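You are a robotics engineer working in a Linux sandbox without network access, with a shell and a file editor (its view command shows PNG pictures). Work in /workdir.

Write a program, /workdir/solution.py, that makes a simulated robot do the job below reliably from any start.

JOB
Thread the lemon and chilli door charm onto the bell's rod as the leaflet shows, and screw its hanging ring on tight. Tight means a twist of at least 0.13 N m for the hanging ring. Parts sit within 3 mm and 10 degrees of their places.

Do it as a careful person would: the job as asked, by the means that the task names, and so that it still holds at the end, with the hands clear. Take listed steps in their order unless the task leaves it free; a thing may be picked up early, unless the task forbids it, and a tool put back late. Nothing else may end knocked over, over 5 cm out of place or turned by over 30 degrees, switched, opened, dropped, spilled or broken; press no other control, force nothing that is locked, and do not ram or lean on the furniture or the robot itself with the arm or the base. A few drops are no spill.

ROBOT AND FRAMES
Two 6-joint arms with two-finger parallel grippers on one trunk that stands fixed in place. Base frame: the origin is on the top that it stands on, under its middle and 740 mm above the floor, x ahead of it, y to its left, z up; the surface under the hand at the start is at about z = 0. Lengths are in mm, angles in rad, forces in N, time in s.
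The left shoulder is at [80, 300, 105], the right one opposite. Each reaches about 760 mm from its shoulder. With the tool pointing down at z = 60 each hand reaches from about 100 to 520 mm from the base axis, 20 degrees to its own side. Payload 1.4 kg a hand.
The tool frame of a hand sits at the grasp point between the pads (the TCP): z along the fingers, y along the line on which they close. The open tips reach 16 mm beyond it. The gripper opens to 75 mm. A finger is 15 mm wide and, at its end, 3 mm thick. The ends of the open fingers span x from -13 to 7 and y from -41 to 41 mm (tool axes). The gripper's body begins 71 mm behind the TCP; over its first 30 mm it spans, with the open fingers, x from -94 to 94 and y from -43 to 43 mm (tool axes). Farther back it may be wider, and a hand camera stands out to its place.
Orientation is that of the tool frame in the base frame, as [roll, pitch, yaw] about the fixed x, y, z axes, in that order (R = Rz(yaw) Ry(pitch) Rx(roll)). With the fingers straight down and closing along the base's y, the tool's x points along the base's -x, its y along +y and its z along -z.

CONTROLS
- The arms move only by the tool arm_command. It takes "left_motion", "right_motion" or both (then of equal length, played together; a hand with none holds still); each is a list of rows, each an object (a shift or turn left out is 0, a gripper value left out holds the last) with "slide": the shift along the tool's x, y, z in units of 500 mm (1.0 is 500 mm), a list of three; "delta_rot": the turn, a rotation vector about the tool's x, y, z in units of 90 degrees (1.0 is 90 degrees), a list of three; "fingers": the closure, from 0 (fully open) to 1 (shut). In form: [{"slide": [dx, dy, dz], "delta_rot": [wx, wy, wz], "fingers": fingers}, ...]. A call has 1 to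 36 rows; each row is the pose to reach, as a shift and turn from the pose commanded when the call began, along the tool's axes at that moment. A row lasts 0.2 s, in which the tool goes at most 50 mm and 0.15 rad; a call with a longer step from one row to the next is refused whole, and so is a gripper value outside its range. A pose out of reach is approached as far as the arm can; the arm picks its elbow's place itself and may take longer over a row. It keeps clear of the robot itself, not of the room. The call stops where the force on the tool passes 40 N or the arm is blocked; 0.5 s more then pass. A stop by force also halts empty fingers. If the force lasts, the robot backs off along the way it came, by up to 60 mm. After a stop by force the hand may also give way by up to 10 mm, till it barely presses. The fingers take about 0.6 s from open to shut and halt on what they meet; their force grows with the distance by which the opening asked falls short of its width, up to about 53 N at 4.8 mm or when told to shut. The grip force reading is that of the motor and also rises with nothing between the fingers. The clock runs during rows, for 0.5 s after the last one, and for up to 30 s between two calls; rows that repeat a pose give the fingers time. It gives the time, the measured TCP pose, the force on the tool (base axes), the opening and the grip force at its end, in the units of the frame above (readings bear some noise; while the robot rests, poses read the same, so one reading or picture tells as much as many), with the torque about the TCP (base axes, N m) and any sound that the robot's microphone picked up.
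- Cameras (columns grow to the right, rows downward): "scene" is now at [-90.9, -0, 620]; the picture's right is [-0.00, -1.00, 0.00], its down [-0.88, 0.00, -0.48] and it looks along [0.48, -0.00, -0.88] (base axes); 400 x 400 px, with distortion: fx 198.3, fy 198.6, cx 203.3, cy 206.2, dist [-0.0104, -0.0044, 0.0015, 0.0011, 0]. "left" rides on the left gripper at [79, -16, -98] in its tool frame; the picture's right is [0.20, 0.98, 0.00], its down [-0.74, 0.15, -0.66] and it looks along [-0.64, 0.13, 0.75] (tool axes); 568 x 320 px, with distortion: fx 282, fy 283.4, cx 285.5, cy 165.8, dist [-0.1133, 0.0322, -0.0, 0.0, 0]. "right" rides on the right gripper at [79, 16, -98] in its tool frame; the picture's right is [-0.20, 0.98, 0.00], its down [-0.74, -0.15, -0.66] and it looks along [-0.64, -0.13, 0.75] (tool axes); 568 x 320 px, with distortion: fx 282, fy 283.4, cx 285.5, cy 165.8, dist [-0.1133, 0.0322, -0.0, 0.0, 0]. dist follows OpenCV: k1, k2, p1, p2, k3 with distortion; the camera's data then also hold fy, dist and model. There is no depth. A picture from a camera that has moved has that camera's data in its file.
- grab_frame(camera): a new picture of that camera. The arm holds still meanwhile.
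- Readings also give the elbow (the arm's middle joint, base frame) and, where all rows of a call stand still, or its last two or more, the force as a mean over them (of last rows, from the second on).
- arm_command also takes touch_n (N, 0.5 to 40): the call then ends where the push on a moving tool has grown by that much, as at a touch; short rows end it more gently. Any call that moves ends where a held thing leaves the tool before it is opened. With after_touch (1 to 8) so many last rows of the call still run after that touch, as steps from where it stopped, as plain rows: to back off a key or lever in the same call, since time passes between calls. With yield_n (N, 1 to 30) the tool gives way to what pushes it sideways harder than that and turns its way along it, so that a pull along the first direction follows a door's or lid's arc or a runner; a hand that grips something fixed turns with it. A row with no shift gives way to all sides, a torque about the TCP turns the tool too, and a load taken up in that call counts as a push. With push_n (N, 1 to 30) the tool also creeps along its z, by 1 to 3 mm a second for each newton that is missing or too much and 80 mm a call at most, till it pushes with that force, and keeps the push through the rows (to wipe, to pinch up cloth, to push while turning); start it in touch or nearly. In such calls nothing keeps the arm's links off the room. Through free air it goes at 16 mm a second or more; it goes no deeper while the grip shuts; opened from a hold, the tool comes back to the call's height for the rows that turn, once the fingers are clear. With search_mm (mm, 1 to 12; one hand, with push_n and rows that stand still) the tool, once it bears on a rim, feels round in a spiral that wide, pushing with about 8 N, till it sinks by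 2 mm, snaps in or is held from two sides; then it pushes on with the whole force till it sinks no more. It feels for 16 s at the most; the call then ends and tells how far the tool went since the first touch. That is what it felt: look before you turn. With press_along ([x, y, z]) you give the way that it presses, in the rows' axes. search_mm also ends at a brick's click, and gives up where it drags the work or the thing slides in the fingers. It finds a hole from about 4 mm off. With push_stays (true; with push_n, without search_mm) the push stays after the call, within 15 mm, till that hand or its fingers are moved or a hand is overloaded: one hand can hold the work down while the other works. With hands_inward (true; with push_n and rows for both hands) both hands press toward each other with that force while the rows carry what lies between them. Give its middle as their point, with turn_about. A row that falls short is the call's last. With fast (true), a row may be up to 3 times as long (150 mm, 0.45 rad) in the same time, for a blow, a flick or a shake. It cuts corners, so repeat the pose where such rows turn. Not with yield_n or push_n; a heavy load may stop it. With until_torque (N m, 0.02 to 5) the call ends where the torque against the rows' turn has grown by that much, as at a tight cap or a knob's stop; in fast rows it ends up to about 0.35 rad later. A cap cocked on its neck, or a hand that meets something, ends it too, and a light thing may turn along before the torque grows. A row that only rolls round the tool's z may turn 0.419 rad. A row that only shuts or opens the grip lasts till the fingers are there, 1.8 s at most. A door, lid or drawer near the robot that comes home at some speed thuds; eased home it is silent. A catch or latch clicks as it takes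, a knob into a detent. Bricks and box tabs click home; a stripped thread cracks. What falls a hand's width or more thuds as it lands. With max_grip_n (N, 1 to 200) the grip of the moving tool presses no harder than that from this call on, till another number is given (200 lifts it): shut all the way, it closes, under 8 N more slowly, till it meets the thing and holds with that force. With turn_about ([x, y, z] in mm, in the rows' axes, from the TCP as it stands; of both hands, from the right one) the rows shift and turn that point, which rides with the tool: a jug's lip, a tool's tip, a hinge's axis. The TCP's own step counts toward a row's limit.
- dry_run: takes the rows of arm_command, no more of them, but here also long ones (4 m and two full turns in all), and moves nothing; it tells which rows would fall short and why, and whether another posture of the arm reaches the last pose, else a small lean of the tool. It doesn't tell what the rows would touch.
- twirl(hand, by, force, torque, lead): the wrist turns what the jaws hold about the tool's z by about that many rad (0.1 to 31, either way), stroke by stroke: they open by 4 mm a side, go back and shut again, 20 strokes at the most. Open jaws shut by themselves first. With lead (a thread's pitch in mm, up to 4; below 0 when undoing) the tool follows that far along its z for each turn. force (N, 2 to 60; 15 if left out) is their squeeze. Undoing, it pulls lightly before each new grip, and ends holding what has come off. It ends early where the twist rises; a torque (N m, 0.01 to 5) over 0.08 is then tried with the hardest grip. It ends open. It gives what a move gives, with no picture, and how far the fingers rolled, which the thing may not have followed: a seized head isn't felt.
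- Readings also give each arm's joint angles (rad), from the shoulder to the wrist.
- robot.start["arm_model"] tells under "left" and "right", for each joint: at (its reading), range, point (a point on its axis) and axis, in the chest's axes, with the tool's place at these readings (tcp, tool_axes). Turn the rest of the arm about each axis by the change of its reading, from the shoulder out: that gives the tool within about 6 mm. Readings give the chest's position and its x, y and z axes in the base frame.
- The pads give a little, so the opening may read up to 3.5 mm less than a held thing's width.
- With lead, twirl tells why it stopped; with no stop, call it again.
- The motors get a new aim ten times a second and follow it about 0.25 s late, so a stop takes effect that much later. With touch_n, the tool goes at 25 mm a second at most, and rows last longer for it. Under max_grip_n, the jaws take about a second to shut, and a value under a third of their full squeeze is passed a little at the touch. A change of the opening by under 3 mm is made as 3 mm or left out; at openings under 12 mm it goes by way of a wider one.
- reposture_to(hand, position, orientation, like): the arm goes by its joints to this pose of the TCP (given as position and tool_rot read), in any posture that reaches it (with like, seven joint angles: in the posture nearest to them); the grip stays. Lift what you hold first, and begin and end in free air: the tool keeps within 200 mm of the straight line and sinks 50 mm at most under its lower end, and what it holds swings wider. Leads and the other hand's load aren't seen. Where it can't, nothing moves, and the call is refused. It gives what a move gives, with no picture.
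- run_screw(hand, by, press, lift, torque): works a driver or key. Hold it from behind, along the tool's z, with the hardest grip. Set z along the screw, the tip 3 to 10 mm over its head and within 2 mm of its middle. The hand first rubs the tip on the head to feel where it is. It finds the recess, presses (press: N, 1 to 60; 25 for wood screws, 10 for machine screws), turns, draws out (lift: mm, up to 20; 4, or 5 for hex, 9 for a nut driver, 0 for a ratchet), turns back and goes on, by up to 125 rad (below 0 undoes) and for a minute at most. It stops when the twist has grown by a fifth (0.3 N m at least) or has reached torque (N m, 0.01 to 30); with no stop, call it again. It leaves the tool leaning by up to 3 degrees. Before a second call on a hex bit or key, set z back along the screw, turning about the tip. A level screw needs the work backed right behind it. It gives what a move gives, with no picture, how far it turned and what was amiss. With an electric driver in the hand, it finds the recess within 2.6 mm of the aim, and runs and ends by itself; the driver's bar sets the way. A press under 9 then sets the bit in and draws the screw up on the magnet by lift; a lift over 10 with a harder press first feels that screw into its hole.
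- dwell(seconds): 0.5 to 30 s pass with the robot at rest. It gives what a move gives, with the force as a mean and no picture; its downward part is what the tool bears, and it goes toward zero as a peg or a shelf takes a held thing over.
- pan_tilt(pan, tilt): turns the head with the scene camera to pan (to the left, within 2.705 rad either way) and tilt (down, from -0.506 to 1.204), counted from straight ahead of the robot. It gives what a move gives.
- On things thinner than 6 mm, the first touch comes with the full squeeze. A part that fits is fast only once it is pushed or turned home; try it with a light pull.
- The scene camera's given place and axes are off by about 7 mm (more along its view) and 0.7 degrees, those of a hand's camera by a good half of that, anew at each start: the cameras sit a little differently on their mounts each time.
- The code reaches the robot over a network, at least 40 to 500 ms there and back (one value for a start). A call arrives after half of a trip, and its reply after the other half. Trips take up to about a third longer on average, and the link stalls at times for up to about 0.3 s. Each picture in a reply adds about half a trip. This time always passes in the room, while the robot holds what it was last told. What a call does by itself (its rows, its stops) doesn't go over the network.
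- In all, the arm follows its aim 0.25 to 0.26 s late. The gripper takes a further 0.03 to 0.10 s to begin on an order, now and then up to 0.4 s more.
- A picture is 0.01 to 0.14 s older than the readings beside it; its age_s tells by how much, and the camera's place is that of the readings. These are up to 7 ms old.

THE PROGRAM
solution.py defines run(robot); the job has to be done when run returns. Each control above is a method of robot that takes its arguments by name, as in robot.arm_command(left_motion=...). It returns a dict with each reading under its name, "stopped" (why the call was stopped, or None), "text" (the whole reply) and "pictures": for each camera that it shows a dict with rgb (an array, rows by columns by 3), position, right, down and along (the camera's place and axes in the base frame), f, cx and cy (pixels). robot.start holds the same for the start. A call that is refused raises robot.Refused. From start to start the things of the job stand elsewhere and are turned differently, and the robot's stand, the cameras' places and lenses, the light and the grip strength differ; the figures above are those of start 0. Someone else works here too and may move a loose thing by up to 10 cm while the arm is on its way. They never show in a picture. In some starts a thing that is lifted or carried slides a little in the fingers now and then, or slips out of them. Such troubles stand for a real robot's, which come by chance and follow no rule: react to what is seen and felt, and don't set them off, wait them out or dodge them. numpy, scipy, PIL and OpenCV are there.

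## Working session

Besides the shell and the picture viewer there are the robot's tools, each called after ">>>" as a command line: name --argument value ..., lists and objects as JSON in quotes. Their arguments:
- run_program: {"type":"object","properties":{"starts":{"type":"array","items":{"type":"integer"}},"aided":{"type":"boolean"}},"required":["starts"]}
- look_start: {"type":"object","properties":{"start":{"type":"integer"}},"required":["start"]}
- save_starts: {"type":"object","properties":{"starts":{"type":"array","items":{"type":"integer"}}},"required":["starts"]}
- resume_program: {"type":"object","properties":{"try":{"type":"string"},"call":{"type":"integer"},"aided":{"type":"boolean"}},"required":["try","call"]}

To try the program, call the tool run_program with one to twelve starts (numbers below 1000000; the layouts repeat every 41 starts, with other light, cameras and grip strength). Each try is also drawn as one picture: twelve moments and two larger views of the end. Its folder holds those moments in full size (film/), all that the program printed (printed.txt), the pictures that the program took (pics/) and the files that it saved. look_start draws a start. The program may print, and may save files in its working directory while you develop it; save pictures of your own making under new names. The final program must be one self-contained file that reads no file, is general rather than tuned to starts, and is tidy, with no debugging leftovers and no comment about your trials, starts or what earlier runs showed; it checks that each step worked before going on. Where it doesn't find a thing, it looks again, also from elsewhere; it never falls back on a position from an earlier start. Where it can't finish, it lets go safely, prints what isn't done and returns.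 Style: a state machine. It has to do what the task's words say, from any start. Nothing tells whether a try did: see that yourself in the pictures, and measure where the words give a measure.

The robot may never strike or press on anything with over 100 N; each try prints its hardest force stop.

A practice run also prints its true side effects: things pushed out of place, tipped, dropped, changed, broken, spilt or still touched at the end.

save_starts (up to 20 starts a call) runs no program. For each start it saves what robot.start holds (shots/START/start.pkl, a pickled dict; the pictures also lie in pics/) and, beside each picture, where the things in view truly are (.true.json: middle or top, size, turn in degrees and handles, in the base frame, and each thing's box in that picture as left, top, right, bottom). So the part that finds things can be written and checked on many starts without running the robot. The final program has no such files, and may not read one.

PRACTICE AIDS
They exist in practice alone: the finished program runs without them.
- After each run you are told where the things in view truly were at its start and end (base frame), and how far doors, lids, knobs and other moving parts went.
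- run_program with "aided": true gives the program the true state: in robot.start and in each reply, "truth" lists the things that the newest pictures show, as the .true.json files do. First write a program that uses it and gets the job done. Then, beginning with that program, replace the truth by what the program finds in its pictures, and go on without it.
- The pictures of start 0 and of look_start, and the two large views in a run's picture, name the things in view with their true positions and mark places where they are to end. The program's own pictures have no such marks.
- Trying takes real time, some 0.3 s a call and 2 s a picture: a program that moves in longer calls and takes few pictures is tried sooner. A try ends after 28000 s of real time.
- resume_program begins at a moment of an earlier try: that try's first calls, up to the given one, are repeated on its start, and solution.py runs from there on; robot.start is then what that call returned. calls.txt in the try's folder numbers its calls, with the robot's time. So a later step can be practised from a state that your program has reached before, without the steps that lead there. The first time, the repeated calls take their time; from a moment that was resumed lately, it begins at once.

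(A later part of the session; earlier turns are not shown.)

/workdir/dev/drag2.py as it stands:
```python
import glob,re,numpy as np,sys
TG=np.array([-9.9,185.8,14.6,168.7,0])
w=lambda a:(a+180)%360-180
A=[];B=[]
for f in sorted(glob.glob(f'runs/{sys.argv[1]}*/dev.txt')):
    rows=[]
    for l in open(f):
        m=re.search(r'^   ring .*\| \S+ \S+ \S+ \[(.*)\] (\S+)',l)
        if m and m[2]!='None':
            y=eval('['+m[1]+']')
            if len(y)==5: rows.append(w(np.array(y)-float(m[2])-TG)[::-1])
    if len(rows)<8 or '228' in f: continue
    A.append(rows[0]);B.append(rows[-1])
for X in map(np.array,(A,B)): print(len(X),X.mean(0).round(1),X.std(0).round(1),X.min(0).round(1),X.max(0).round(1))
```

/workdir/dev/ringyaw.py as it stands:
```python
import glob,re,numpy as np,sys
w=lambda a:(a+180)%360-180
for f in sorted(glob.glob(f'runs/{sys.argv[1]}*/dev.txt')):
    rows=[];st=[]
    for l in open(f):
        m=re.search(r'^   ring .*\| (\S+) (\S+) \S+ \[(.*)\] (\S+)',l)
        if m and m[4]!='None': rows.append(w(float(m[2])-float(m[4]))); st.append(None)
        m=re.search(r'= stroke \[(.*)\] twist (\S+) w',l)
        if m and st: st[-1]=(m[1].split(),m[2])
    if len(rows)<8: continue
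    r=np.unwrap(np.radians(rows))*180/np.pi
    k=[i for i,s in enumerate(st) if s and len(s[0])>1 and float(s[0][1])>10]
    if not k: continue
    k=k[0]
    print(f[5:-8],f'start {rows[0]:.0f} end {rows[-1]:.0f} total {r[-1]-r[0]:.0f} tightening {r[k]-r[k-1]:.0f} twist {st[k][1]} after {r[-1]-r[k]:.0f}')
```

```bash
cd /workdir; python dev/drag2.py 068; python dev/ringyaw.py 068; for d in runs/068_*; do echo "== $d"; grep -E "^[A-Z_]+:|HEARD|INJECT" $d/dev.txt | cut -c1-130; sed -n '/ tighten /,$p' $d/dev.txt | grep -E "stack" | cut -c1-85; grep -E "line_up" $d/dev.txt | tail -1; done
```

```text
12 [1.8 2.5 2.2 2.1 4.7] [1.3 0.9 0.8 1.6 1.1] [ 0.   1.3  1.4 -1.8  2.9] [4.  4.3 3.4 5.2 6.9]
12 [0.7 1.1 0.5 0.4 0.5] [0.8 0.7 0.8 1.4 1.8] [-1.   0.3 -0.6 -3.8 -3.1] [2.  2.3 1.4 2.2 2.9]
068_start576 start 105 end 2 total -1543 tightening -62 twist 0.63 after 0
068_start579 start 106 end -43 total -1589 tightening -75 twist 0.62 after -23
068_start580 start 120 end 12 total -1548 tightening -60 twist 0.42 after -1
068_start581 start -75 end -176 total -1541 tightening -51 twist 0.5 after 0
068_start587 start -118 end 140 total -1542 tightening -73 twist 0.37 after 1
068_start589 start 104 end 2 total -1542 tightening -53 twist 0.45 after -1
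068_start590 start -76 end 168 total -1556 tightening -61 twist 0.45 after -1
068_start594 start 149 end 45 total -1544 tightening -57 twist 0.58 after -1
068_start597 start 147 end 54 total -1533 tightening -70 twist 0.31 after -1
068_start598 start 151 end 56 total -1535 tightening -68 twist 0.37 after -1
068_start601 start 101 end 4 total -1537 tightening -54 twist 0.41 after 1
068_start609 start 101 end -4 total -1545 tightening -69 twist 0.49 after 1
== runs/068_start576
PICK: the fingers did not close on the hanging ring
   stack [0, 0, -1, 0, 1] [0.64, 0.79, 0.78, 0.75, 0.83] true [1, 1, 0, 1, 1] ring [2
 1071 #441 line_up [36s cpu 1] az-76 t95 r-1 depth 17
== runs/068_start579
   stack [4, 5, 2, 3, 2] [0.65, 0.75, 0.68, 0.64, 0.8] true [3, 4, 3, 3, 1] ring [236
  934 #381 line_up [40s cpu 1] az-78 t89 r-34 depth 17
== runs/068_start580
FIND: the hanging ring could not be measured
   stack [1, 1, -1, 0, 2] [0.6, 0.72, 0.64, 0.65, 0.77] true [0, 1, 0, 0, 1] ring [28
 1039 #412 line_up [26s cpu 0] az-55 t64 r-38 depth 17
== runs/068_start581
   stack [-1, 0, -1, -1, 0] [0.73, 0.84, 0.7, 0.8, 0.78] true [-1, 0, -1, -2, 0] ring
 1258 #443 line_up [50s cpu 1] az106 t85 r20 depth 17
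== runs/068_start587
   stack [-3, -2, -2, -3, 1] [0.77, 0.81, 0.82, 0.78, 0.86] true [-2, -1, -2, -1, 1] 
  895 #330 line_up [28s cpu 1] az61 t95 r-0 depth 17
== runs/068_start589
   stack [2, 4, 2, 3, 1] [0.65, 0.75, 0.68, 0.7, 0.8] true [2, 4, 3, 3, 0] ring [236.
  973 #396 line_up [25s cpu 1] az-80 t91 r1 depth 17
== runs/068_start590
PICK: the red chilli is not where it lay
FIND: the hanging ring could not be measured
   stack [2, 3, 4, -2, 2] [0.73, 0.85, 0.64, 0.78, 0.85] true [3, 3, 4, -1, 3] ring [
 1032 #418 line_up [33s cpu 1] az95 t96 r-35 depth 17
== runs/068_start594
PICK: the fingers did not close on the coal bead
   stack [0, 0, 0, 0, -1] [0.63, 0.76, 0.76, 0.64, 0.83] true [2, 2, 1, 2, 1] ring [2
 1007 #411 line_up [25s cpu 0] az-31 t97 r-41 depth 17
== runs/068_start597
   stack [3, 4, 2, 1, 1] [0.72, 0.79, 0.57, 0.77, 0.75] true [3, 4, 3, 2, 1] ring [28
 1186 #434 line_up [42s cpu 1] az-32 t96 r1 depth 17
== runs/068_start598
PICK: the green chilli is not where it lay
   stack [3, 3, 3, 2, 1] [0.69, 0.81, 0.68, 0.73, 0.79] true [2, 3, 2, 2, 1] ring [28
 1177 #393 line_up [28s cpu 0] az-26 t95 r-2 depth 17
== runs/068_start601
   stack [-1, -1, -1, -3, 1] [0.68, 0.74, 0.78, 0.68, 0.87] true [-1, 1, 0, -2, 0] ri
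 1219 #450 line_up [36s cpu 1] az-75 t88 r2 depth 17
== runs/068_start609
   stack [-2, -1, -2, -3, 0] [0.66, 0.79, 0.78, 0.72, 0.85] true [0, -1, -1, -1, 1] r
  986 #376 line_up [22s cpu 1] az-75 t100 r1 depth 17
```

```bash
cd /workdir && ls && ls src && wc -l src/* && cat build.py && ls runs | tail -5
```

```text
build.py
dev
mk.sh
pics
runs
shots
solution.py
solution_final12.py
solution_final13.py
solution_final14.py
src
src_bak10
src_bak11
src_bak12
src_bak13
src_bak14
src_bak6
src_bak7
src_bak8
src_bak9
start0
00_head.py
10_geom.py
20_arm.py
30_shapes.py
40_vision.py
50_room.py
60_rig.py
70_survey.py
75_parts.py
80_plan.py
85_hands.py
88_ring.py
90_job.py
    29 src/00_head.py
   119 src/10_geom.py
   135 src/20_arm.py
   296 src/30_shapes.py
   223 src/40_vision.py
   249 src/50_room.py
   159 src/60_rig.py
   207 src/70_survey.py
   304 src/75_parts.py
   326 src/80_plan.py
   292 src/85_hands.py
   138 src/88_ring.py
   332 src/90_job.py
  2809 total
import glob,sys
def source(): return '\n\n\n'.join(open(f).read().strip('\n') for f in sorted(glob.glob('/workdir/src/*.py')))+'\n'
if __name__=='__main__':
    s=source(); open('/workdir/dev/S.py','w').write(s)
    if len(sys.argv)>1:
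        if sys.argv[1]=='final': open('/workdir/solution.py','w').write(s)
        else: open('/workdir/solution.py','w').write(s+'\n\n'+open('/workdir/dev/hooks.py').read()+'\n\n'+open(f'/workdir/dev/{sys.argv[1]}.py').read())
068_start594
068_start597
068_start598
068_start601
068_start609
```

```bash
cd /workdir && cp -r src src_bak15 && python build.py final && cp solution.py solution_final15.py && awk 'length>100' solution.py | wc -l && python -m pyflakes solution.py; grep -n -i -E "truth|open\(|imwrite|save|pickle|start [0-9]|TODO|debug|trial" solution.py; sed -n 1,420p solution.py
```

```text
0
"""Thread the lemon and chilli door charm onto the bell's rod and screw its ring on tight.

The program is a state machine (class Job).  It finds the things in the pictures by fitting
their outlines, calibrates both arms on the threading block, and then takes each part in the
leaflet's order.  One hand threads the part while the other hand's camera watches the rod.

Lengths are in mm and angles in rad.  Poses are 4 x 4 matrices in the base frame.
"""
import contextlib
import enum
import itertools
import re
from collections import namedtuple
from dataclasses import dataclass

import cv2
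import numpy as np
from scipy.linalg import block_diag
from scipy.optimize import least_squares
from scipy.spatial.distance import cdist
from scipy.spatial.transform import Rotation


class Setback(Exception):
    """A step did not work out as planned.  The weight tells how much that counts."""

    def __init__(self, what, weight=1):
        super().__init__(what)
        self.weight = weight


# ------------------------------------------------------------------------------ geometry

X, Y, Z = np.eye(3)
DEG = np.pi / 180


def norm(v):
    return np.linalg.norm(v, axis=-1)


def dot(a, b):
    return np.sum(a * b, axis=-1)


def unit(v):
    return v / np.maximum(norm(v), 1e-12)[..., None]


def wrap(angle):
    return (angle + np.pi) % (2 * np.pi) - np.pi


def rot(axis, angle=1.0):
    """Rotation matrices for the rotation vectors axis * angle."""
    v = np.asarray(axis, float) * np.asarray(angle, float)[..., None]
    return Rotation.from_rotvec(v.reshape(-1, 3)).as_matrix().reshape(v.shape + (3,))


def rotvec(R):
    return Rotation.from_matrix(R.reshape(-1, 3, 3)).as_rotvec().reshape(R.shape[:-1])


def turned(R, v):
    return (R @ np.asarray(v, float)[..., None])[..., 0]


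def angle_about(axis, a, b):
    """The turn about the axis that takes direction a toward direction b."""
    return np.arctan2(dot(axis, np.cross(a, b)), dot(a, b) - dot(a, axis) * dot(b, axis))


def angle_between(a, b):
    return np.arctan2(norm(np.cross(a, b)), dot(a, b))


def swing(a, b):
    """The least rotation that takes direction a to direction b."""
    return rot(unit(np.cross(a, b)), angle_between(a, b))


def heading(v):
    return np.arctan2(v[..., 1], v[..., 0])


def pose(R=np.eye(3), p=(0, 0, 0)):
    R, p = np.asarray(R, float), np.asarray(p, float)
    T = np.zeros(np.broadcast_shapes(R.shape[:-2], p.shape[:-1]) + (4, 4))
    T[..., :3, :3], T[..., :3, 3], T[..., 3, 3] = R, p, 1
    return T


def pose_from_axes(axes, p):
    u, _, v = np.linalg.svd(np.array(axes, float).T)
    return pose(u @ v, p)


def axes(T):
    return T[..., :3, :3]


def place(T):
    return T[..., :3, 3]


def inverse(T):
    back = np.swapaxes(axes(T), -1, -2)
    return pose(back, -turned(back, place(T)))


def mapped(T, points):
    """Points (n, 3) or one point, given in the frame T, in T's parent frame."""
    points = np.asarray(points, float)
    if points.ndim == 1:
        return turned(axes(T), points) + place(T)
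    return points @ np.swapaxes(axes(T), -1, -2) + place(T)[..., None, :]


def shifted(T, shift):
    return pose(axes(T), place(T) + shift)


def nudged(T, step):
    """T shifted by step[:3] and turned about its own origin by step[3:]."""
    return pose(rot(step[..., 3:]) @ axes(T), place(T) + step[..., :3])


def step_between(A, B):
    """The step by which A has to be nudged to become B."""
    turn = rotvec(axes(B) @ np.swapaxes(axes(A), -1, -2))
    return np.concatenate([place(B) - place(A), turn], axis=-1)


def about(point, R):
    """The motion that turns by R about a point."""
    return pose(R, point - turned(R, point))


def tool_axes(azimuth, tilt):
    """Fingers down, then tilted toward the azimuth; they close along a level line."""
    return rot(Z, azimuth) @ rot(-Y, tilt) @ np.diag([-1.0, 1.0, -1.0])


def grid(*ranges):
    """All combinations of the ranges' values, as one flat array for each range."""
    return [values.ravel() for values in np.meshgrid(*ranges, indexing="ij")]


def ramp(value, zero, one):
    return np.clip((value - zero) / (one - zero), 0, 1)


# ------------------------------------------------------------------------------ arm model

JOINTS = [0, 1, 3, 4, 5, 6]          # the third of the seven joint readings is a dummy
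FULL_OPENING = 75.0
FOOT_HALF, FOOT_TOP = np.array([38.0, 102.0]), 8.0     # of the plate on which an arm stands
COLUMN_RADIUS, COLUMN_TOP = 36.0, 67.0                 # of the column on that plate


class Arm:
    """Kinematics of one arm, as the motors read it and as it truly stands.

    Joint angles q are always the motors' readings.  The calibration holds the joints' zero
    errors (6), the camera's mounting error (6) and the tool's error in the home posture (3).
    """

    HOME = np.array([0.007, 0.45, 1.3, 1.41, 1.566, 0.005])
    SPREAD = np.r_[np.array([0.6, 0.4, 0.4, 3.0, 1.5, 3.5]) * DEG,
                   [3.5] * 3, [0.4 * DEG] * 3, [1.5] * 3]
    SAG_PER_NM = np.array([0, 0.025, 0.015, 0.2, 0.1, 0.2]) * DEG
    PLAY = np.array([0, 0.05, 0.1, 0.2, 0.17, 0.1]) * DEG
    STIFFNESS = np.array([80.0, 80, 80, 10, 10, 10])             # N m for a rad of lag
    LINK_KG = np.array([0, 1.3, 1.0, 0.45, 0.4, 0.6])

    def __init__(self, name, start):
        self.name, self.side = name, 1 if name == "left" else -1
        model, chest = start["arm_model"][name], np.array(start["chest position"])
        self.zero = np.array(model["at"])[JOINTS]
        self.limits = np.array(model["range"])[JOINTS]
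        self.point = np.array(model["point"])[JOINTS] + chest
        self.axis = unit(np.array(model["axis"])[JOINTS])
        self.flange = pose_from_axes(model["tool_axes"], model["tcp"] + chest)
        p = self.point
        stretched = self.zero[2] - angle_about(self.axis[1], p[2] - p[1], p[3] - p[2])
        self.limits[2, 0] = stretched + 0.15           # keeps off the elbow's singularity
        self.limits[4] += [0.2, -0.2]                  # and off the wrist's
        self.wrist = p[4] + self.axis[4] * dot(p[5] - p[4], self.axis[4])
        self.mass_at = np.array([p[0], (p[1] + p[2]) / 2, (p[2] + p[3]) / 2, (p[3] + p[4]) / 2,
                                 p[5], mapped(self.flange, [-35, 0, -90])])
        self.note(start)
        self.mount = inverse(self.read) @ camera_pose(start["pictures"][name])
        self.aim = self.read                           # the pose last commanded
        self.set_calibration(np.zeros(15))
        self.foot = pose(p=p[0] * [1, 1, 0])
        self.parked = self.q                           # where it waits while the other arm works
        self.load = None                               # the part in the fingers
        self.grasp = None                              # its pose in the tool frame
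        self.held_width = None                         # the opening as it read when it was gripped
        self.way_out = []                              # poses that lead out of close quarters

    def note(self, reply):
        R = Rotation.from_euler("xyz", reply[self.name + "_tool_rot"]).as_matrix()
        self.read = pose(R, reply[self.name + "_position"])
        self.q = self.angles(self.read)
        self.width = reply[self.name + "_width"]
        self.force = np.array(reply[self.name + "_wrist_force"])
        self.torque = np.array(reply[self.name + "_wrist_torque"])

    def links(self, q):
        """The motion of each link from the model's posture to q."""
        motions = about(self.point, rot(self.axis, q - self.zero))
        for j in range(1, 6):
            motions[..., j, :, :] = motions[..., j - 1, :, :] @ motions[..., j, :, :]
        return motions

    def reading(self, q):
        return self.links(q)[..., 5, :, :] @ self.flange

    def angles(self, T):
        """The joint angles for a read pose; out of reach, the elbow's is beyond its limit."""
        p, a, n = self.point, self.axis, self.axis[1]
        G = T @ inverse(self.flange)
        wrist = mapped(G, self.wrist) - p[0]
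        d1 = angle_about(a[0], self.wrist - p[0], wrist)
        R, wrist = rot(a[0], -d1) @ axes(G), p[0] + turned(rot(a[0], -d1), wrist)
        last = turned(R, a[5])
        pitch = angle_about(n, np.cross(n, a[5]), np.cross(n, last))
        d5 = angle_about(a[4], a[5], turned(rot(n, -pitch), last))
        d6 = angle_about(a[5], n, turned(rot(a[4], -d5) @ rot(n, -pitch) @ R, n))
        span = wrist + turned(rot(n, pitch), p[3] - self.wrist) - p[1]
        upper, fore = p[2] - p[1], p[3] - p[2]
        cos = (dot(span, span) - upper @ upper - fore @ fore) / (2 * norm(upper) * norm(fore))
        d3 = np.arccos(np.clip(cos, -1, 1)) - angle_about(n, upper, fore)
        d2 = angle_about(n, upper + turned(rot(n, d3), fore), span)
        return wrap(self.zero + np.stack([d1, d2, d3, pitch - d2 - d3, d5, d6], axis=-1))

    def leeway(self, q):
        """The least angle between a joint and its limit, as it reads and as it truly stands.

        The wrist also keeps off the first axis.
        """
        limbs = np.diff([*self.point[:4], self.wrist], axis=0)
        pitch = np.cumsum((q - self.zero)[..., :4] * [0, 1, 1, 1], axis=-1)
        outward = np.cos(pitch) @ limbs[:, 0] + np.sin(pitch) @ limbs[:, 2]
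        low, high = self.limits.T - [np.minimum(self.offset, 0), np.maximum(self.offset, 0)]
        return np.minimum(np.minimum(q - low, high - q).min(axis=-1), (outward - 25) / 150)

    def sag(self, q):
        """How far the joints give under the arm's own weight, unseen by the motors."""
        links = self.links(q)
        R, t = axes(links), place(links)
        weight = -9.81e-3 * self.LINK_KG[:, None] * Z
        beyond = np.triu(np.ones((6, 6)))
        moment = beyond @ np.cross(turned(R, self.mass_at) + t, weight)
        moment -= np.cross(turned(R, self.point) + t, beyond @ weight)
        torque = dot(turned(R, self.axis), moment)
        return self.SAG_PER_NM * torque + self.PLAY * np.tanh(torque / 0.15)

    def set_calibration(self, values):
        self.calibration, self.offset = values, values[:6]
        drift = place(self.reading(self.HOME + self.offset) - self.reading(self.HOME))
        self.base = pose(p=values[12:] - drift)
        self.lens = self.mount @ pose(rot(values[9:12]), values[6:9])

    def true_links(self, q):
        return self.base @ self.links(q + self.offset + self.sag(q))

    def tool(self, q=None):
        """The true pose of the tool."""
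        return self.true_links(self.q if q is None else q)[..., 5, :, :] @ self.flange

    def solve(self, T):
        """The readings at which the tool truly stands at T."""
        q = self.angles(inverse(self.base) @ T) - self.offset
        return q - self.sag(q)

    def pushing(self, q, point, force):
        """The command under which the soft arm, held at q, exerts a force at a point."""
        links = self.true_links(q)
        lever = point - turned(axes(links), self.point) - place(links)
        torque = dot(turned(axes(links), self.axis), np.cross(lever, force[..., None, :])) / 1000
        return q + torque / self.STIFFNESS


def camera_pose(picture):
    return pose_from_axes([picture[k] for k in ("right", "down", "along")], picture["position"])


# ------------------------------------------------------------------------------ colours
# Each function tells from 0 to 1 how well white-balanced pixels match a material.

def tints(rgb):
    """Log ratios of red and of blue to green, and the brightness (the table's is about 1)."""
    logs = np.log(rgb + 0.03)
    return logs[..., 0] - logs[..., 1], logs[..., 2] - logs[..., 1], rgb[..., 1]


def yellow(rgb):
    r, b, _ = tints(rgb)
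    return ramp(b, -0.45, -0.75) * ramp(r, 0.30, 0.20) * ramp(r, -0.25, -0.12)


def brass(rgb):
    r, b, _ = tints(rgb)
    return ramp(b + r, -0.22, -0.42) * ramp(r, 0.02, 0.10) * ramp(r, 0.65, 0.5)


def wood(rgb):
    r, b, _ = tints(rgb)
    return ramp(r, 0.09, 0.18) * ramp(r, 0.8, 0.6) * ramp(b + r, -0.5, -0.3) * ramp(b, 0.05, -0.05)


def red(rgb):
    r, b, _ = tints(rgb)
    return ramp(r + b, 0.25, 0.5) * ramp(r, 0.3, 0.5)


def green(rgb):
    r, b, _ = tints(rgb)
    return ramp(r, -0.12, -0.3) * ramp(b, -0.1, -0.3)


def steel(rgb):
    r, b, _ = tints(rgb)
    return ramp(b - r, -0.05, 0.1)


def shade(rgb):
    return ramp(rgb[..., 1], 0.6, 0.3)


def pitch_dark(rgb):
    return ramp(rgb[..., 1], 0.2, 0.08)


def black(rgb):
    r, b, v = tints(rgb)
    return ramp(v, 0.55, 0.38) * ramp(np.abs(r), 0.22, 0.12) * ramp(b, -0.2, -0.08)


# ------------------------------------------------------------------------------ shapes

class Shape:
    """A union of convex pieces of one colour; each piece is given by its corners.

    A flat mark on a surface is seen only from the side that it is facing.
    """

    def __init__(self, colour, pieces, facing=None):
        self.colour, self.corners, self.facing = colour, np.vstack(pieces), facing
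        ends = np.cumsum([len(piece) for piece in pieces])
        self.pieces = np.split(np.arange(ends[-1]), ends[:-1])


def box(low, high):
    return np.array(list(itertools.product(*zip(low, high))), float)


def slab(half, top, bevel=0.7):
    return np.vstack([box([*-half, bevel], [*half, top - bevel]),
                      box([*(bevel - half), 0], [*(half - bevel), top])])


def hoop(middle, normal, radius, count=24):
    across = turned(swing(Z, normal), X) if normal[2] > -0.999 else X
    spokes = turned(rot(unit(normal), np.arange(count) * 2 * np.pi / count), across)
    return np.asarray(middle, float) + radius * spokes


def lathe(*profile, count=32):
    """A convex solid of revolution about z from (radius, z) pairs."""
    return np.vstack([hoop(z * Z, Z, radius, count) for radius, z in profile])


def tube(spine):
    """Convex pieces along a spine of (x, y, z, radius) rows."""
    spine = np.array(spine, float)
    ahead = unit(np.gradient(spine[:, :3], axis=0))
    hoops = [hoop(row[:3], way, row[3], 16) for row, way in zip(spine, ahead)]
    return [np.vstack(pair) for pair in zip(hoops, hoops[1:])]


def mouths(colour, radius, half):
    """The two dark ends of a hole along z."""
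    return [Shape(colour, [hoop(half * end, Z, radius)], end) for end in (Z, -Z)]


def balls_along(a, b, radius, count):
    return np.c_[np.linspace(a, b, count), np.full(count, radius)]


def moved_balls(T, balls):
    middles = mapped(T, balls[:, :3])
    return np.concatenate([middles, np.broadcast_to(balls[:, 3:], middles.shape[:-1] + (1,))], -1)


# ------------------------------------------------------------------------------ the things
# Block, board, tray and leaflet have their origin on the table and y toward the back wall.

TABLE_HALF, TABLE_MIDDLE = np.array([700.0, 400.0]), 25 * Y           # in the block's frame
BLOCK_HALF, BLOCK_TOP = np.array([65.0, 65.0]), 20.0
BOARD_HALF, BOARD_TOP = np.array([85.0, 80.0]), 10.0
TRAY_HALF, TRAY_FLOOR, TRAY_RIM = np.array([85.0, 120.0]), 4.0, 12.0
BELL_TOP, ROD_TOP = 60.0, 208.0
BLOCK = [Shape(wood, [slab(BLOCK_HALF, BLOCK_TOP), lathe((37, BLOCK_TOP), (37, 28))])]
BOARD = [Shape(wood, [slab(BOARD_HALF, BOARD_TOP)])]
TRAY = [Shape(steel, [np.vstack([hoop([*(corner * (TRAY_HALF - 12)), z], Z, radius)
                                 for corner in itertools.product((1, -1), (1, -1))
                                 for z, radius in [(0, 9), (11, 12)]])])]
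PEG_BALLS = np.array([[x, y, z, 3.5] for x, y in [(-40, 35), (45, 35), (0, -45)]
                      for z in (15, 21)])
BELL_BALLS = np.vstack([[[0, 0, 28, 28], [0, 0, 43, 20]],
                        np.c_[hoop(20 * Z, Z, 30, 16), np.full(16, 9)]])
ROD_BALLS = balls_along(BELL_TOP * Z, (ROD_TOP - 3) * Z, 3.5, 28)

# The card leans back.  Its print, as cells of little (+) and much (#) ink, identifies it.
LEAFLET_SIZE, LEAFLET_FOOT, LEAFLET_LEAN = np.array([420.0, 297.0]), -96.0, 30.5 * DEG
LEAFLET_CARD = pose(rot(X, -LEAFLET_LEAN), LEAFLET_FOOT * Y)
LEAFLET_PRINT = """
python3.13: No module named pyflakes
```

```bash
cd /workdir && cat src/88_ring.py src/90_job.py
```

```text
# ------------------------------------------------------------------------------ screwing

class Screwing:
    """Turns the threaded ring by its eye, up to a quarter of a turn at a stroke.

    The bell stands loose in the block.  Once the ring is seated, the whole charm turns with it,
    unless the bell is pressed down hard enough to hold against the twist.
    """

    TILT, OPENING, SWEEP = 50 * DEG, 45.0, 45 * DEG
    PAD = np.array([0, 0, 7.0])       # deep enough for the eye's rim not to roll off the fingers
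    LIGHT_N, HARDEST_GRIP_N = 2.5, 200

    def __init__(self, rig):
        self.rig, self.room = rig, rig.room
        self.arm, self.middle = self.best_stand()
        self.azimuth = None           # the hand's, while it is at the ring
        self.idle_twist = []          # what the arm's friction alone makes the twist read
        self.run = 0.0                # how far the ring has been screwed on

    @property
    def ring(self):
        return self.room.threaded[-1]

    @property
    def chilli(self):
        return self.room.threaded[-2]

    def eye(self):
        return mapped(self.ring.pose, EYE_MIDDLE)

    def tools(self, azimuth):
        R = tool_axes(azimuth, self.TILT)
        return pose(R, self.eye() - turned(R, self.PAD))

    def commands(self, arm, azimuth, push):
        return arm.pushing(arm.solve(self.tools(azimuth)), self.eye(), np.multiply.outer(push, -Z))

    def best_stand(self):
        """The arm, and the azimuth round which its strokes have the most room."""
        options = []
        for arm, aside in itertools.product(self.room.arms, np.arange(-20, 21, 10) * DEG):
            middle = heading(self.eye() - arm.point[0]) + aside
            azimuth = middle + np.linspace(-1.15, 1.15, 7) * self.SWEEP
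            q = arm.solve(self.tools(azimuth))
            if self.room.spare(arm, q, self.OPENING, [self.ring]).min() > 0:
                pressing = self.commands(arm, azimuth, np.full(7, 16.0))
                merit = ease(arm, q).min() + ease(arm, pressing, -1).min() - abs(aside)
                options.append((merit, arm, middle))
        merit, arm, middle = max(options, key=lambda option: option[0], default=(-np.inf, 0, 0))
        if not np.isfinite(merit):
            raise Setback("neither hand has room to turn the ring")
        return arm, middle

    def go_to(self, azimuth, shake=0.0):
        """Bring the open fingers round the ring's eye, from the given side."""
        rig, arm = self.rig, self.arm
        if not arm.way_out:
            rig.park(self.room.other(arm))
            rig.set_opening(arm, self.OPENING)
            rig.travel(arm, arm.solve(self.stand_off(azimuth)), shake=0)
            self.azimuth = azimuth
        count = int(abs(azimuth - self.azimuth) / (7.5 * DEG)) + 2
        arm.way_out = [self.stand_off(azimuth)]
        way = self.tools(np.linspace(self.azimuth, azimuth, count))
        if not rig.glide(arm, *way, mm=10, rad=0.14, shake=shake):
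            raise Setback(f"the {arm.name} hand was stopped on its way to the ring")
        self.azimuth = azimuth

    def stand_off(self, azimuth):
        return shifted(self.tools(azimuth) @ pose(p=-25 * Z), 20 * Z)

    def grip_azimuth(self, way=-1):
        """From where the fingers meet the eye squarely, for a stroke in the given way (+ or -)."""
        ideal = self.middle - way * (self.SWEEP - 38 * DEG)
        return ideal + wrap(4 * (heading(self.ring.pose[:3, 0]) - ideal)) / 4

    def lies_for_tightening(self):
        """Whether the next stroke is a long one, with the fingers on the eye's faces."""
        azimuth = self.grip_azimuth()
        return (abs(np.cos(heading(self.ring.pose[:3, 0]) - azimuth)) > 0.7
                and azimuth > self.middle + 25 * DEG)

    def sight(self):
        """Measure ring and top chilli from three sides; returns how far the charm has turned."""
        room, views = self.room, []
        before = room.yaw_of(self.chilli.pose)
        for aside in (-self.SWEEP, 0, self.SWEEP):
            self.go_to(self.middle + aside)
            views.append(self.rig.look(self.arm))
        for part, count in ((self.ring, 18), (self.chilli, 36)):
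            seen = find_on_rod(views, room, part.kind, [part.pose[2, 3]],
                               np.arange(count) * 10 * DEG)
            if seen.score < (0.5 if part is self.ring else 0.3):
                raise Setback(f"the {part.kind.name} does not show at the rod's top")
            if part is self.ring:
                room.move_block(shifted(room.block, place(seen.pose - room.rod) * [1, 1, 0]))
            part.pose = seen.pose
            for view in views:
                view.hide(part.kind.shapes, part.pose)
        turn = wrap(room.yaw_of(self.chilli.pose) - before)
        for part in room.threaded[:-2]:
            part.pose = about(place(room.rod), rot(Z, turn)) @ part.pose
        return turn

    def gap_below(self):
        """The gap between the ring's foot and the top chilli."""
        return (self.ring.pose - self.chilli.pose)[2, 3] - RING.half - self.chilli.kind.half

    def sweep(self, azimuth, pushes):
        """Turn the gripping hand to an azimuth while its push goes from one force to another."""
        count = int(max(abs(azimuth - self.azimuth) / (5 * DEG), np.ptp(pushes) / 2)) + 1
        way, push = (np.linspace(a, b, count + 1)[1:] for a, b in ((self.azimuth, azimuth), pushes))
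        if not self.rig.play(self.arm, self.commands(self.arm, way, push)):
            raise Setback(f"the stroke was stopped: {self.rig.stop}")
        self.azimuth, self.arm.way_out = azimuth, [self.stand_off(azimuth)]

    def stroke(self, angle, push=LIGHT_N):
        """Grip the eye, press and turn it by an angle or as far as the arm goes.

        Returns the twist as it read at the end of the turn, and how far the charm turned along.
        """
        rig, arm, way = self.rig, self.arm, np.sign(angle)
        start = self.grip_azimuth(way)
        angle = way * min(abs(angle), self.SWEEP + way * (self.middle - start))
        self.go_to(start, shake=0.9)
        rig.grip(arm, self.HARDEST_GRIP_N)
        try:
            if arm.width < 2:
                raise Setback("the fingers did not close on the ring")
            self.sweep(start, (0, push))
            self.sweep(start + angle, (push, push))
            twist = (arm.torque + np.cross(place(arm.tool()) - self.eye(), arm.force) / 1000)[2]
            self.sweep(start + angle, (push, 0))
        finally:
            rig.set_opening(arm, self.OPENING)
        self.run -= angle
        return twist, self.sight()
# ------------------------------------------------------------------------------ the job

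class State(enum.Enum):
    SURVEY = enum.auto()              # find the big things from the head
    CALIBRATE = enum.auto()           # find the arms' errors by looking at the block
    FIND = enum.auto()                # find and measure the next part, and plan its way
    PICK = enum.auto()
    CHECK_GRASP = enum.auto()         # see how it sits in the fingers
    PASS_OVER = enum.auto()           # give a chilli that lay rolled over to the other hand
    LAY_DOWN = enum.auto()            # put it where it can be taken better
    LINE_UP = enum.auto()
    THREAD = enum.auto()
    CHECK = enum.auto()               # see how it sits on the rod
    PUSH_DOWN = enum.auto()           # free a part that is stuck above its seat
    STRAIGHTEN = enum.auto()          # turn the threaded chillies as the leaflet shows them
    RUN_DOWN = enum.auto()            # screw the ring down till it is seated
    TIGHTEN = enum.auto()
    SQUARE_UP = enum.auto()           # turn the charm on till it faces as it did
    REVIEW = enum.auto()              # see how the chillies have ended up
    RECOVER = enum.auto()
    GIVE_UP = enum.auto()
    CLEAR = enum.auto()               # take the hands away
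    DONE = enum.auto()


class Job:
    """The state machine.  Each state is a method that returns the next state."""

    HEAD_POSES = [(0, 1.07), (0.25, 1.0), (-0.25, 1.0), (0, 0.85)]
    MOST_SETBACKS, MOST_STRAIGHTENINGS, MOST_STROKES, MOST_REVIEWS = 24, 20, 30, 4
    MOST_ASKEW = 5 * DEG
    SLACKS = 0, 0.35, 0.7, 1, 1.3, 2, 2.6, 3.2, 3.8

    def __init__(self, robot):
        self.rig = Rig(robot)
        self.room, self.scout = self.rig.room, Scout(self.rig)
        self.hands = Hands(self.rig, self.scout)
        self.count = 0                # steps whose part has been seen in its place
        self.setbacks = 0             # failures and detours since the last progress
        self.straightenings = self.reviews = 0
        self.failed = None            # the state that met the last setback
        self.last_seen = None         # where the present part was laid down or lost
        self.planner = self.part = self.reach = self.descent = self.screwing = None
        self.purpose = None           # the state for which the present grip is meant
        self.facing = None            # the top chilli's yaw to end with; None till screwing begins
        self.tight = False
        self.remarks = []

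    def run(self):
        state = State.SURVEY
        while state is not State.DONE:
            try:
                state = getattr(self, state.name.lower())()
            except Setback as setback:
                print(f"{state.name}: {setback}")
                self.setbacks += setback.weight
                if state is not State.RECOVER:
                    self.failed = state
                state = State.RECOVER
            if self.setbacks > self.MOST_SETBACKS:
                self.setbacks, state = 0, State.GIVE_UP

    @property
    def step(self):
        return STEPS[self.count]

    def survey(self):
        """A first look tells where the arms may go; for the second they are out of the way."""
        rig, room = self.rig, self.room
        if self.setbacks:
            rig.turn_head(*self.HEAD_POSES[self.setbacks % len(self.HEAD_POSES)])
        if room.block is None:
            find_furniture(rig.look_from_head(), room, rig.rng)
        for arm in room.arms:
            rig.park(arm)
        find_furniture(rig.look_from_head(), room, rig.rng)
        if (room.board is None or room.tray is None) and self.setbacks < 3:
            raise Setback("the board or the tray is not in sight")
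        return State.CALIBRATE

    def calibrate(self):
        rig, room, sightings = self.rig, self.room, []
        for arm in room.arms:
            rig.park(room.other(arm))
            sightings += filter(None, [sight_fingers(rig, arm)])
            visited, wanted = [], len(sightings) + 6
            while len(sightings) < wanted:
                q = block_viewpoint(rig, arm, visited)
                if q is None or len(visited) == 10:
                    raise Setback(f"the {arm.name} hand's camera does not find the block")
                visited.append(q)
                rig.travel(arm, q)
                sightings += filter(None, [sight_block(rig, arm)])
                if len(sightings) > wanted - 6:
                    misfits = calibrate(room, sightings)
        if np.median(misfits) > 8:
            raise Setback("the sightings of the block do not agree")
        views = [s.view for s in sightings if s.q is not None]
        for s in sightings:
            if s.q is not None:
                s.view.pose, s.view.spread = s.arm.tool(s.q) @ s.arm.lens, View.SPREAD
        refine_furniture(views, room, rig.rng)
        self.setbacks = room.caution = 0
        return State.FIND

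    def find(self):
        room, kind = self.room, self.step.kind
        if self.planner is None or self.planner.step is not self.step:
            self.planner = Planner(room, self.step)
        planner = self.planner
        home = room.tray if kind in CHILLIES else room.board
        near = place(room.block if home is None else home)
        parts = self.scout.search(kind, near if self.last_seen is None else self.last_seen)
        parts.sort(key=lambda part: -planner.pick_for_rod(part)[0])
        for part in parts:
            self.part = self.scout.inspect(part)
            self.reach = planner.pick_for_rod(self.part)[1]
            # After two failures the straight way and the detours take turns.
            if self.reach and self.reach.cost < 3 and len(planner.failures_at(self.part)) % 4 < 2:
                self.purpose = State.LINE_UP
                return State.PICK
            detours = {State.PASS_OVER: planner.picks_for_passing,
                       State.LAY_DOWN: planner.picks_for_table}
            for slack, self.purpose in itertools.product(self.SLACKS, detours):
                for _, self.reach in detours[self.purpose](self.part, slack):
                    if self.rig.permits(self.reach):
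                        return State.PICK
        raise Setback(f"no {kind.name} can be taken as it lies")

    def pick(self):
        try:
            self.hands.pick(self.part, self.reach)
        except Setback:
            self.planner.failures.append(self.reach)
            raise
        return State.CHECK_GRASP

    def check_grasp(self):
        """A part that doesn't show well is taken anew; failing that, both cameras try for it."""
        shows = self.hands.measure_grasp(self.reach.arm)
        if self.purpose is State.LINE_UP and not shows and self.setbacks < 12:
            return State.LAY_DOWN
        return self.purpose

    def pass_over(self):
        way, reach = self.planner.passing(self.reach.arm, self.rig.rng)
        try:
            self.hands.pass_over(way, reach)
        finally:
            if reach.arm.load:
                self.reach, self.purpose = reach, State.LAY_DOWN
        return State.CHECK_GRASP

    def lay_down(self):
        arm, part, planner = self.reach.arm, self.part, self.planner
        _, reach = planner.set_down(arm, part, inverse(arm.grasp), self.reach.width,
                                    planner.rest_places(part))
        if reach:
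            self.hands.lay_down(reach)
        else:
            self.hands.put_away(arm)
        self.last_seen = place(part.pose)
        self.setbacks += 1
        return State.FIND

    def line_up(self):
        arm = self.reach.arm
        self.descent = self.planner.descent(arm, inverse(arm.grasp), self.reach.width, 0.01)
        if self.descent.top is None:
            return State.LAY_DOWN
        self.hands.line_up(arm, self.descent)
        return State.THREAD

    def thread(self):
        self.hands.thread(self.reach.arm, self.descent)
        if self.screwing:
            self.screwing.run, self.facing = 0.0, None
        return State.CHECK

    def check(self):
        room, step = self.room, self.step
        seen = self.scout.inspect_rod(step, self.reach.arm)
        if seen is None:
            room.threaded.pop()
            room.seen[:], self.last_seen = False, place(room.rod)
            raise Setback(f"the {step.kind.name} is not on the rod")
        self.part = room.threaded[-1] = seen
        if seen.pose[2, 3] > step.seat + 5 + self.setbacks / 6:
            return State.PUSH_DOWN
        self.count, self.last_seen = self.count + 1, None
        if step.kind is RING:
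            return State.STRAIGHTEN if self.facing is None else State.RUN_DOWN
        self.setbacks = room.caution = 0
        askew = abs(self.turn_wanted(step, seen)) > self.MOST_ASKEW
        return State.STRAIGHTEN if askew else State.FIND

    def turn_wanted(self, step, part):
        if step.yaw is None:
            return 0.0
        return wrap(step.yaw + step.drift - self.room.yaw_of(part.pose))

    def push_down(self):
        reach = self.planner.regrip(self.part)
        if reach is None:
            raise Setback(f"the {self.part.kind.name} can't be reached on the rod")
        self.hands.push_down(reach)
        self.setbacks += 1
        return State.CHECK

    def straighten(self):
        """Nudge the lowest chilli that is askew; those above it may ride along."""
        onward = State.FIND if self.count < len(STEPS) else State.RUN_DOWN
        self.straightenings += 1
        if self.straightenings > self.MOST_STRAIGHTENINGS:
            return onward
        for step, part in self.scout.inspect_chillies(self.reach.arm):
            turn = np.clip(self.turn_wanted(step, part), -35 * DEG, 35 * DEG)
            if abs(turn) > self.MOST_ASKEW:
                self.hands.nudge(*plan_nudge(self.room, part, turn))
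                part.pose = part.pose @ pose(rot(Z, turn))
                return State.STRAIGHTEN
        return onward

    def run_down(self):
        screwing = self.screwing = self.screwing or Screwing(self.rig)
        screwing.sight()
        if self.facing is None:
            self.facing = self.room.yaw_of(screwing.chilli.pose) - STEPS[-2].drift
        for _ in range(self.MOST_STROKES):
            twist, turn = screwing.stroke(-np.pi)
            if turn > -12 * DEG:
                screwing.idle_twist.append(twist)
            elif screwing.run > 4 * np.pi or screwing.gap_below() < 1.5:
                return State.TIGHTEN
            else:
                for _ in range(4):
                    screwing.stroke(np.pi)
                raise Setback("the ring bound before it was down")
        raise Setback("the ring does not run down its thread")

    def tighten(self):
        screwing = self.screwing
        for push in (15, 18, 20):
            for _ in range(3):
                if not screwing.lies_for_tightening():
                    screwing.stroke(-np.pi, 0.5)
            twist, turn = screwing.stroke(-np.pi, push)
            twist -= np.median(screwing.idle_twist or [0.12])
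            if turn < -15 * DEG and twist > 1.3 * TIGHT_NM:
                self.tight = True
                return State.SQUARE_UP
        raise Setback(f"the ring took a twist of only {twist:.2f} N m")

    def square_up(self):
        screwing = self.screwing
        if not screwing.arm.way_out:
            screwing.sight()
        for strokes in range(10):
            turn = wrap(self.facing - self.room.yaw_of(screwing.chilli.pose))
            if abs(turn) < (2 + strokes / 4) * DEG:
                return State.REVIEW
            screwing.stroke(turn - 2 * np.pi * (turn > 20 * DEG), 0.5)
        raise Setback("the charm does not turn to face as it did")

    def review(self):
        """The chillies don't always creep alike; the charm is then turned to share that out."""
        stack = self.scout.inspect_chillies(self.screwing.arm)
        turns = np.array([wrap(step.yaw - self.room.yaw_of(part.pose)) for step, part in stack])
        worst, shared = np.abs(turns).max(), (turns.min() + turns.max()) / 2
        self.reviews += 1
        if worst > self.MOST_ASKEW and abs(shared) > 2.5 * DEG and self.reviews < self.MOST_REVIEWS:
            self.facing = self.room.yaw_of(self.screwing.chilli.pose) + shared
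            return State.SQUARE_UP
        if worst > TURN_TOLERANCE:
            self.remarks.append(f"a chilli is turned {worst / DEG:.0f} degrees from its place")
        return State.CLEAR

    def recover(self):
        """Get the hands out of close quarters, and go on from what is in them and on the rod."""
        rig, room = self.rig, self.room
        if self.failed in (State.SURVEY, State.CALIBRATE):
            return State.SURVEY
        for arm in room.arms:
            if arm.load and arm.width < (7 if self.failed is State.THREAD else 2):
                self.note_loss(arm)
            rig.withdraw(arm)
        for arm in room.arms:
            if arm.load and arm.width > arm.held_width - 4 and self.setbacks % 3:
                return State.CHECK_GRASP
            if arm.load:
                self.hands.put_away(arm)
                self.last_seen = place(self.part.pose)
        if self.tight:
            return State.SQUARE_UP
        self.count = min(self.count, len(STEPS) - 1)
        return State.CHECK if len(room.threaded) > self.count else State.FIND

    def note_loss(self, arm):
        """A part that slipped out lies anywhere below, or on the rod if it was lost over it."""
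        self.last_seen = place(arm.tool() @ arm.grasp) * [1, 1, 0]
        self.room.seen[:] = False
        if norm(self.last_seen - place(self.room.rod)) < 12:
            self.rig.set_opening(arm, arm.held_width + LET_GO + 1)
            self.hands.hand_over_to_rod(arm)
        arm.load = None

    def give_up(self):
        for arm in 3 * self.room.arms:
            if arm.load:
                with contextlib.suppress(Setback):
                    self.hands.put_away(arm)
        self.remarks += [f"step {number}, the {step.kind.name}, is not on the rod"
                         for number, step in enumerate(STEPS, 1)
                         if number > len(self.room.threaded)]
        self.remarks.append("the charm may be askew" if self.tight else "the ring is not tight")
        return State.CLEAR

    def clear(self):
        for arm in self.room.arms if self.room.block is not None else []:
            try:
                self.rig.park(arm)
            except Setback as setback:
                self.remarks.append(f"a hand may not be clear: {setback}")
        for remark in dict.fromkeys(self.remarks):
            print("Not done:", remark)
        if not self.remarks:
            print("The charm is threaded and its ring is tight.")
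        return State.DONE


def run(robot):
    Job(robot).run()
```

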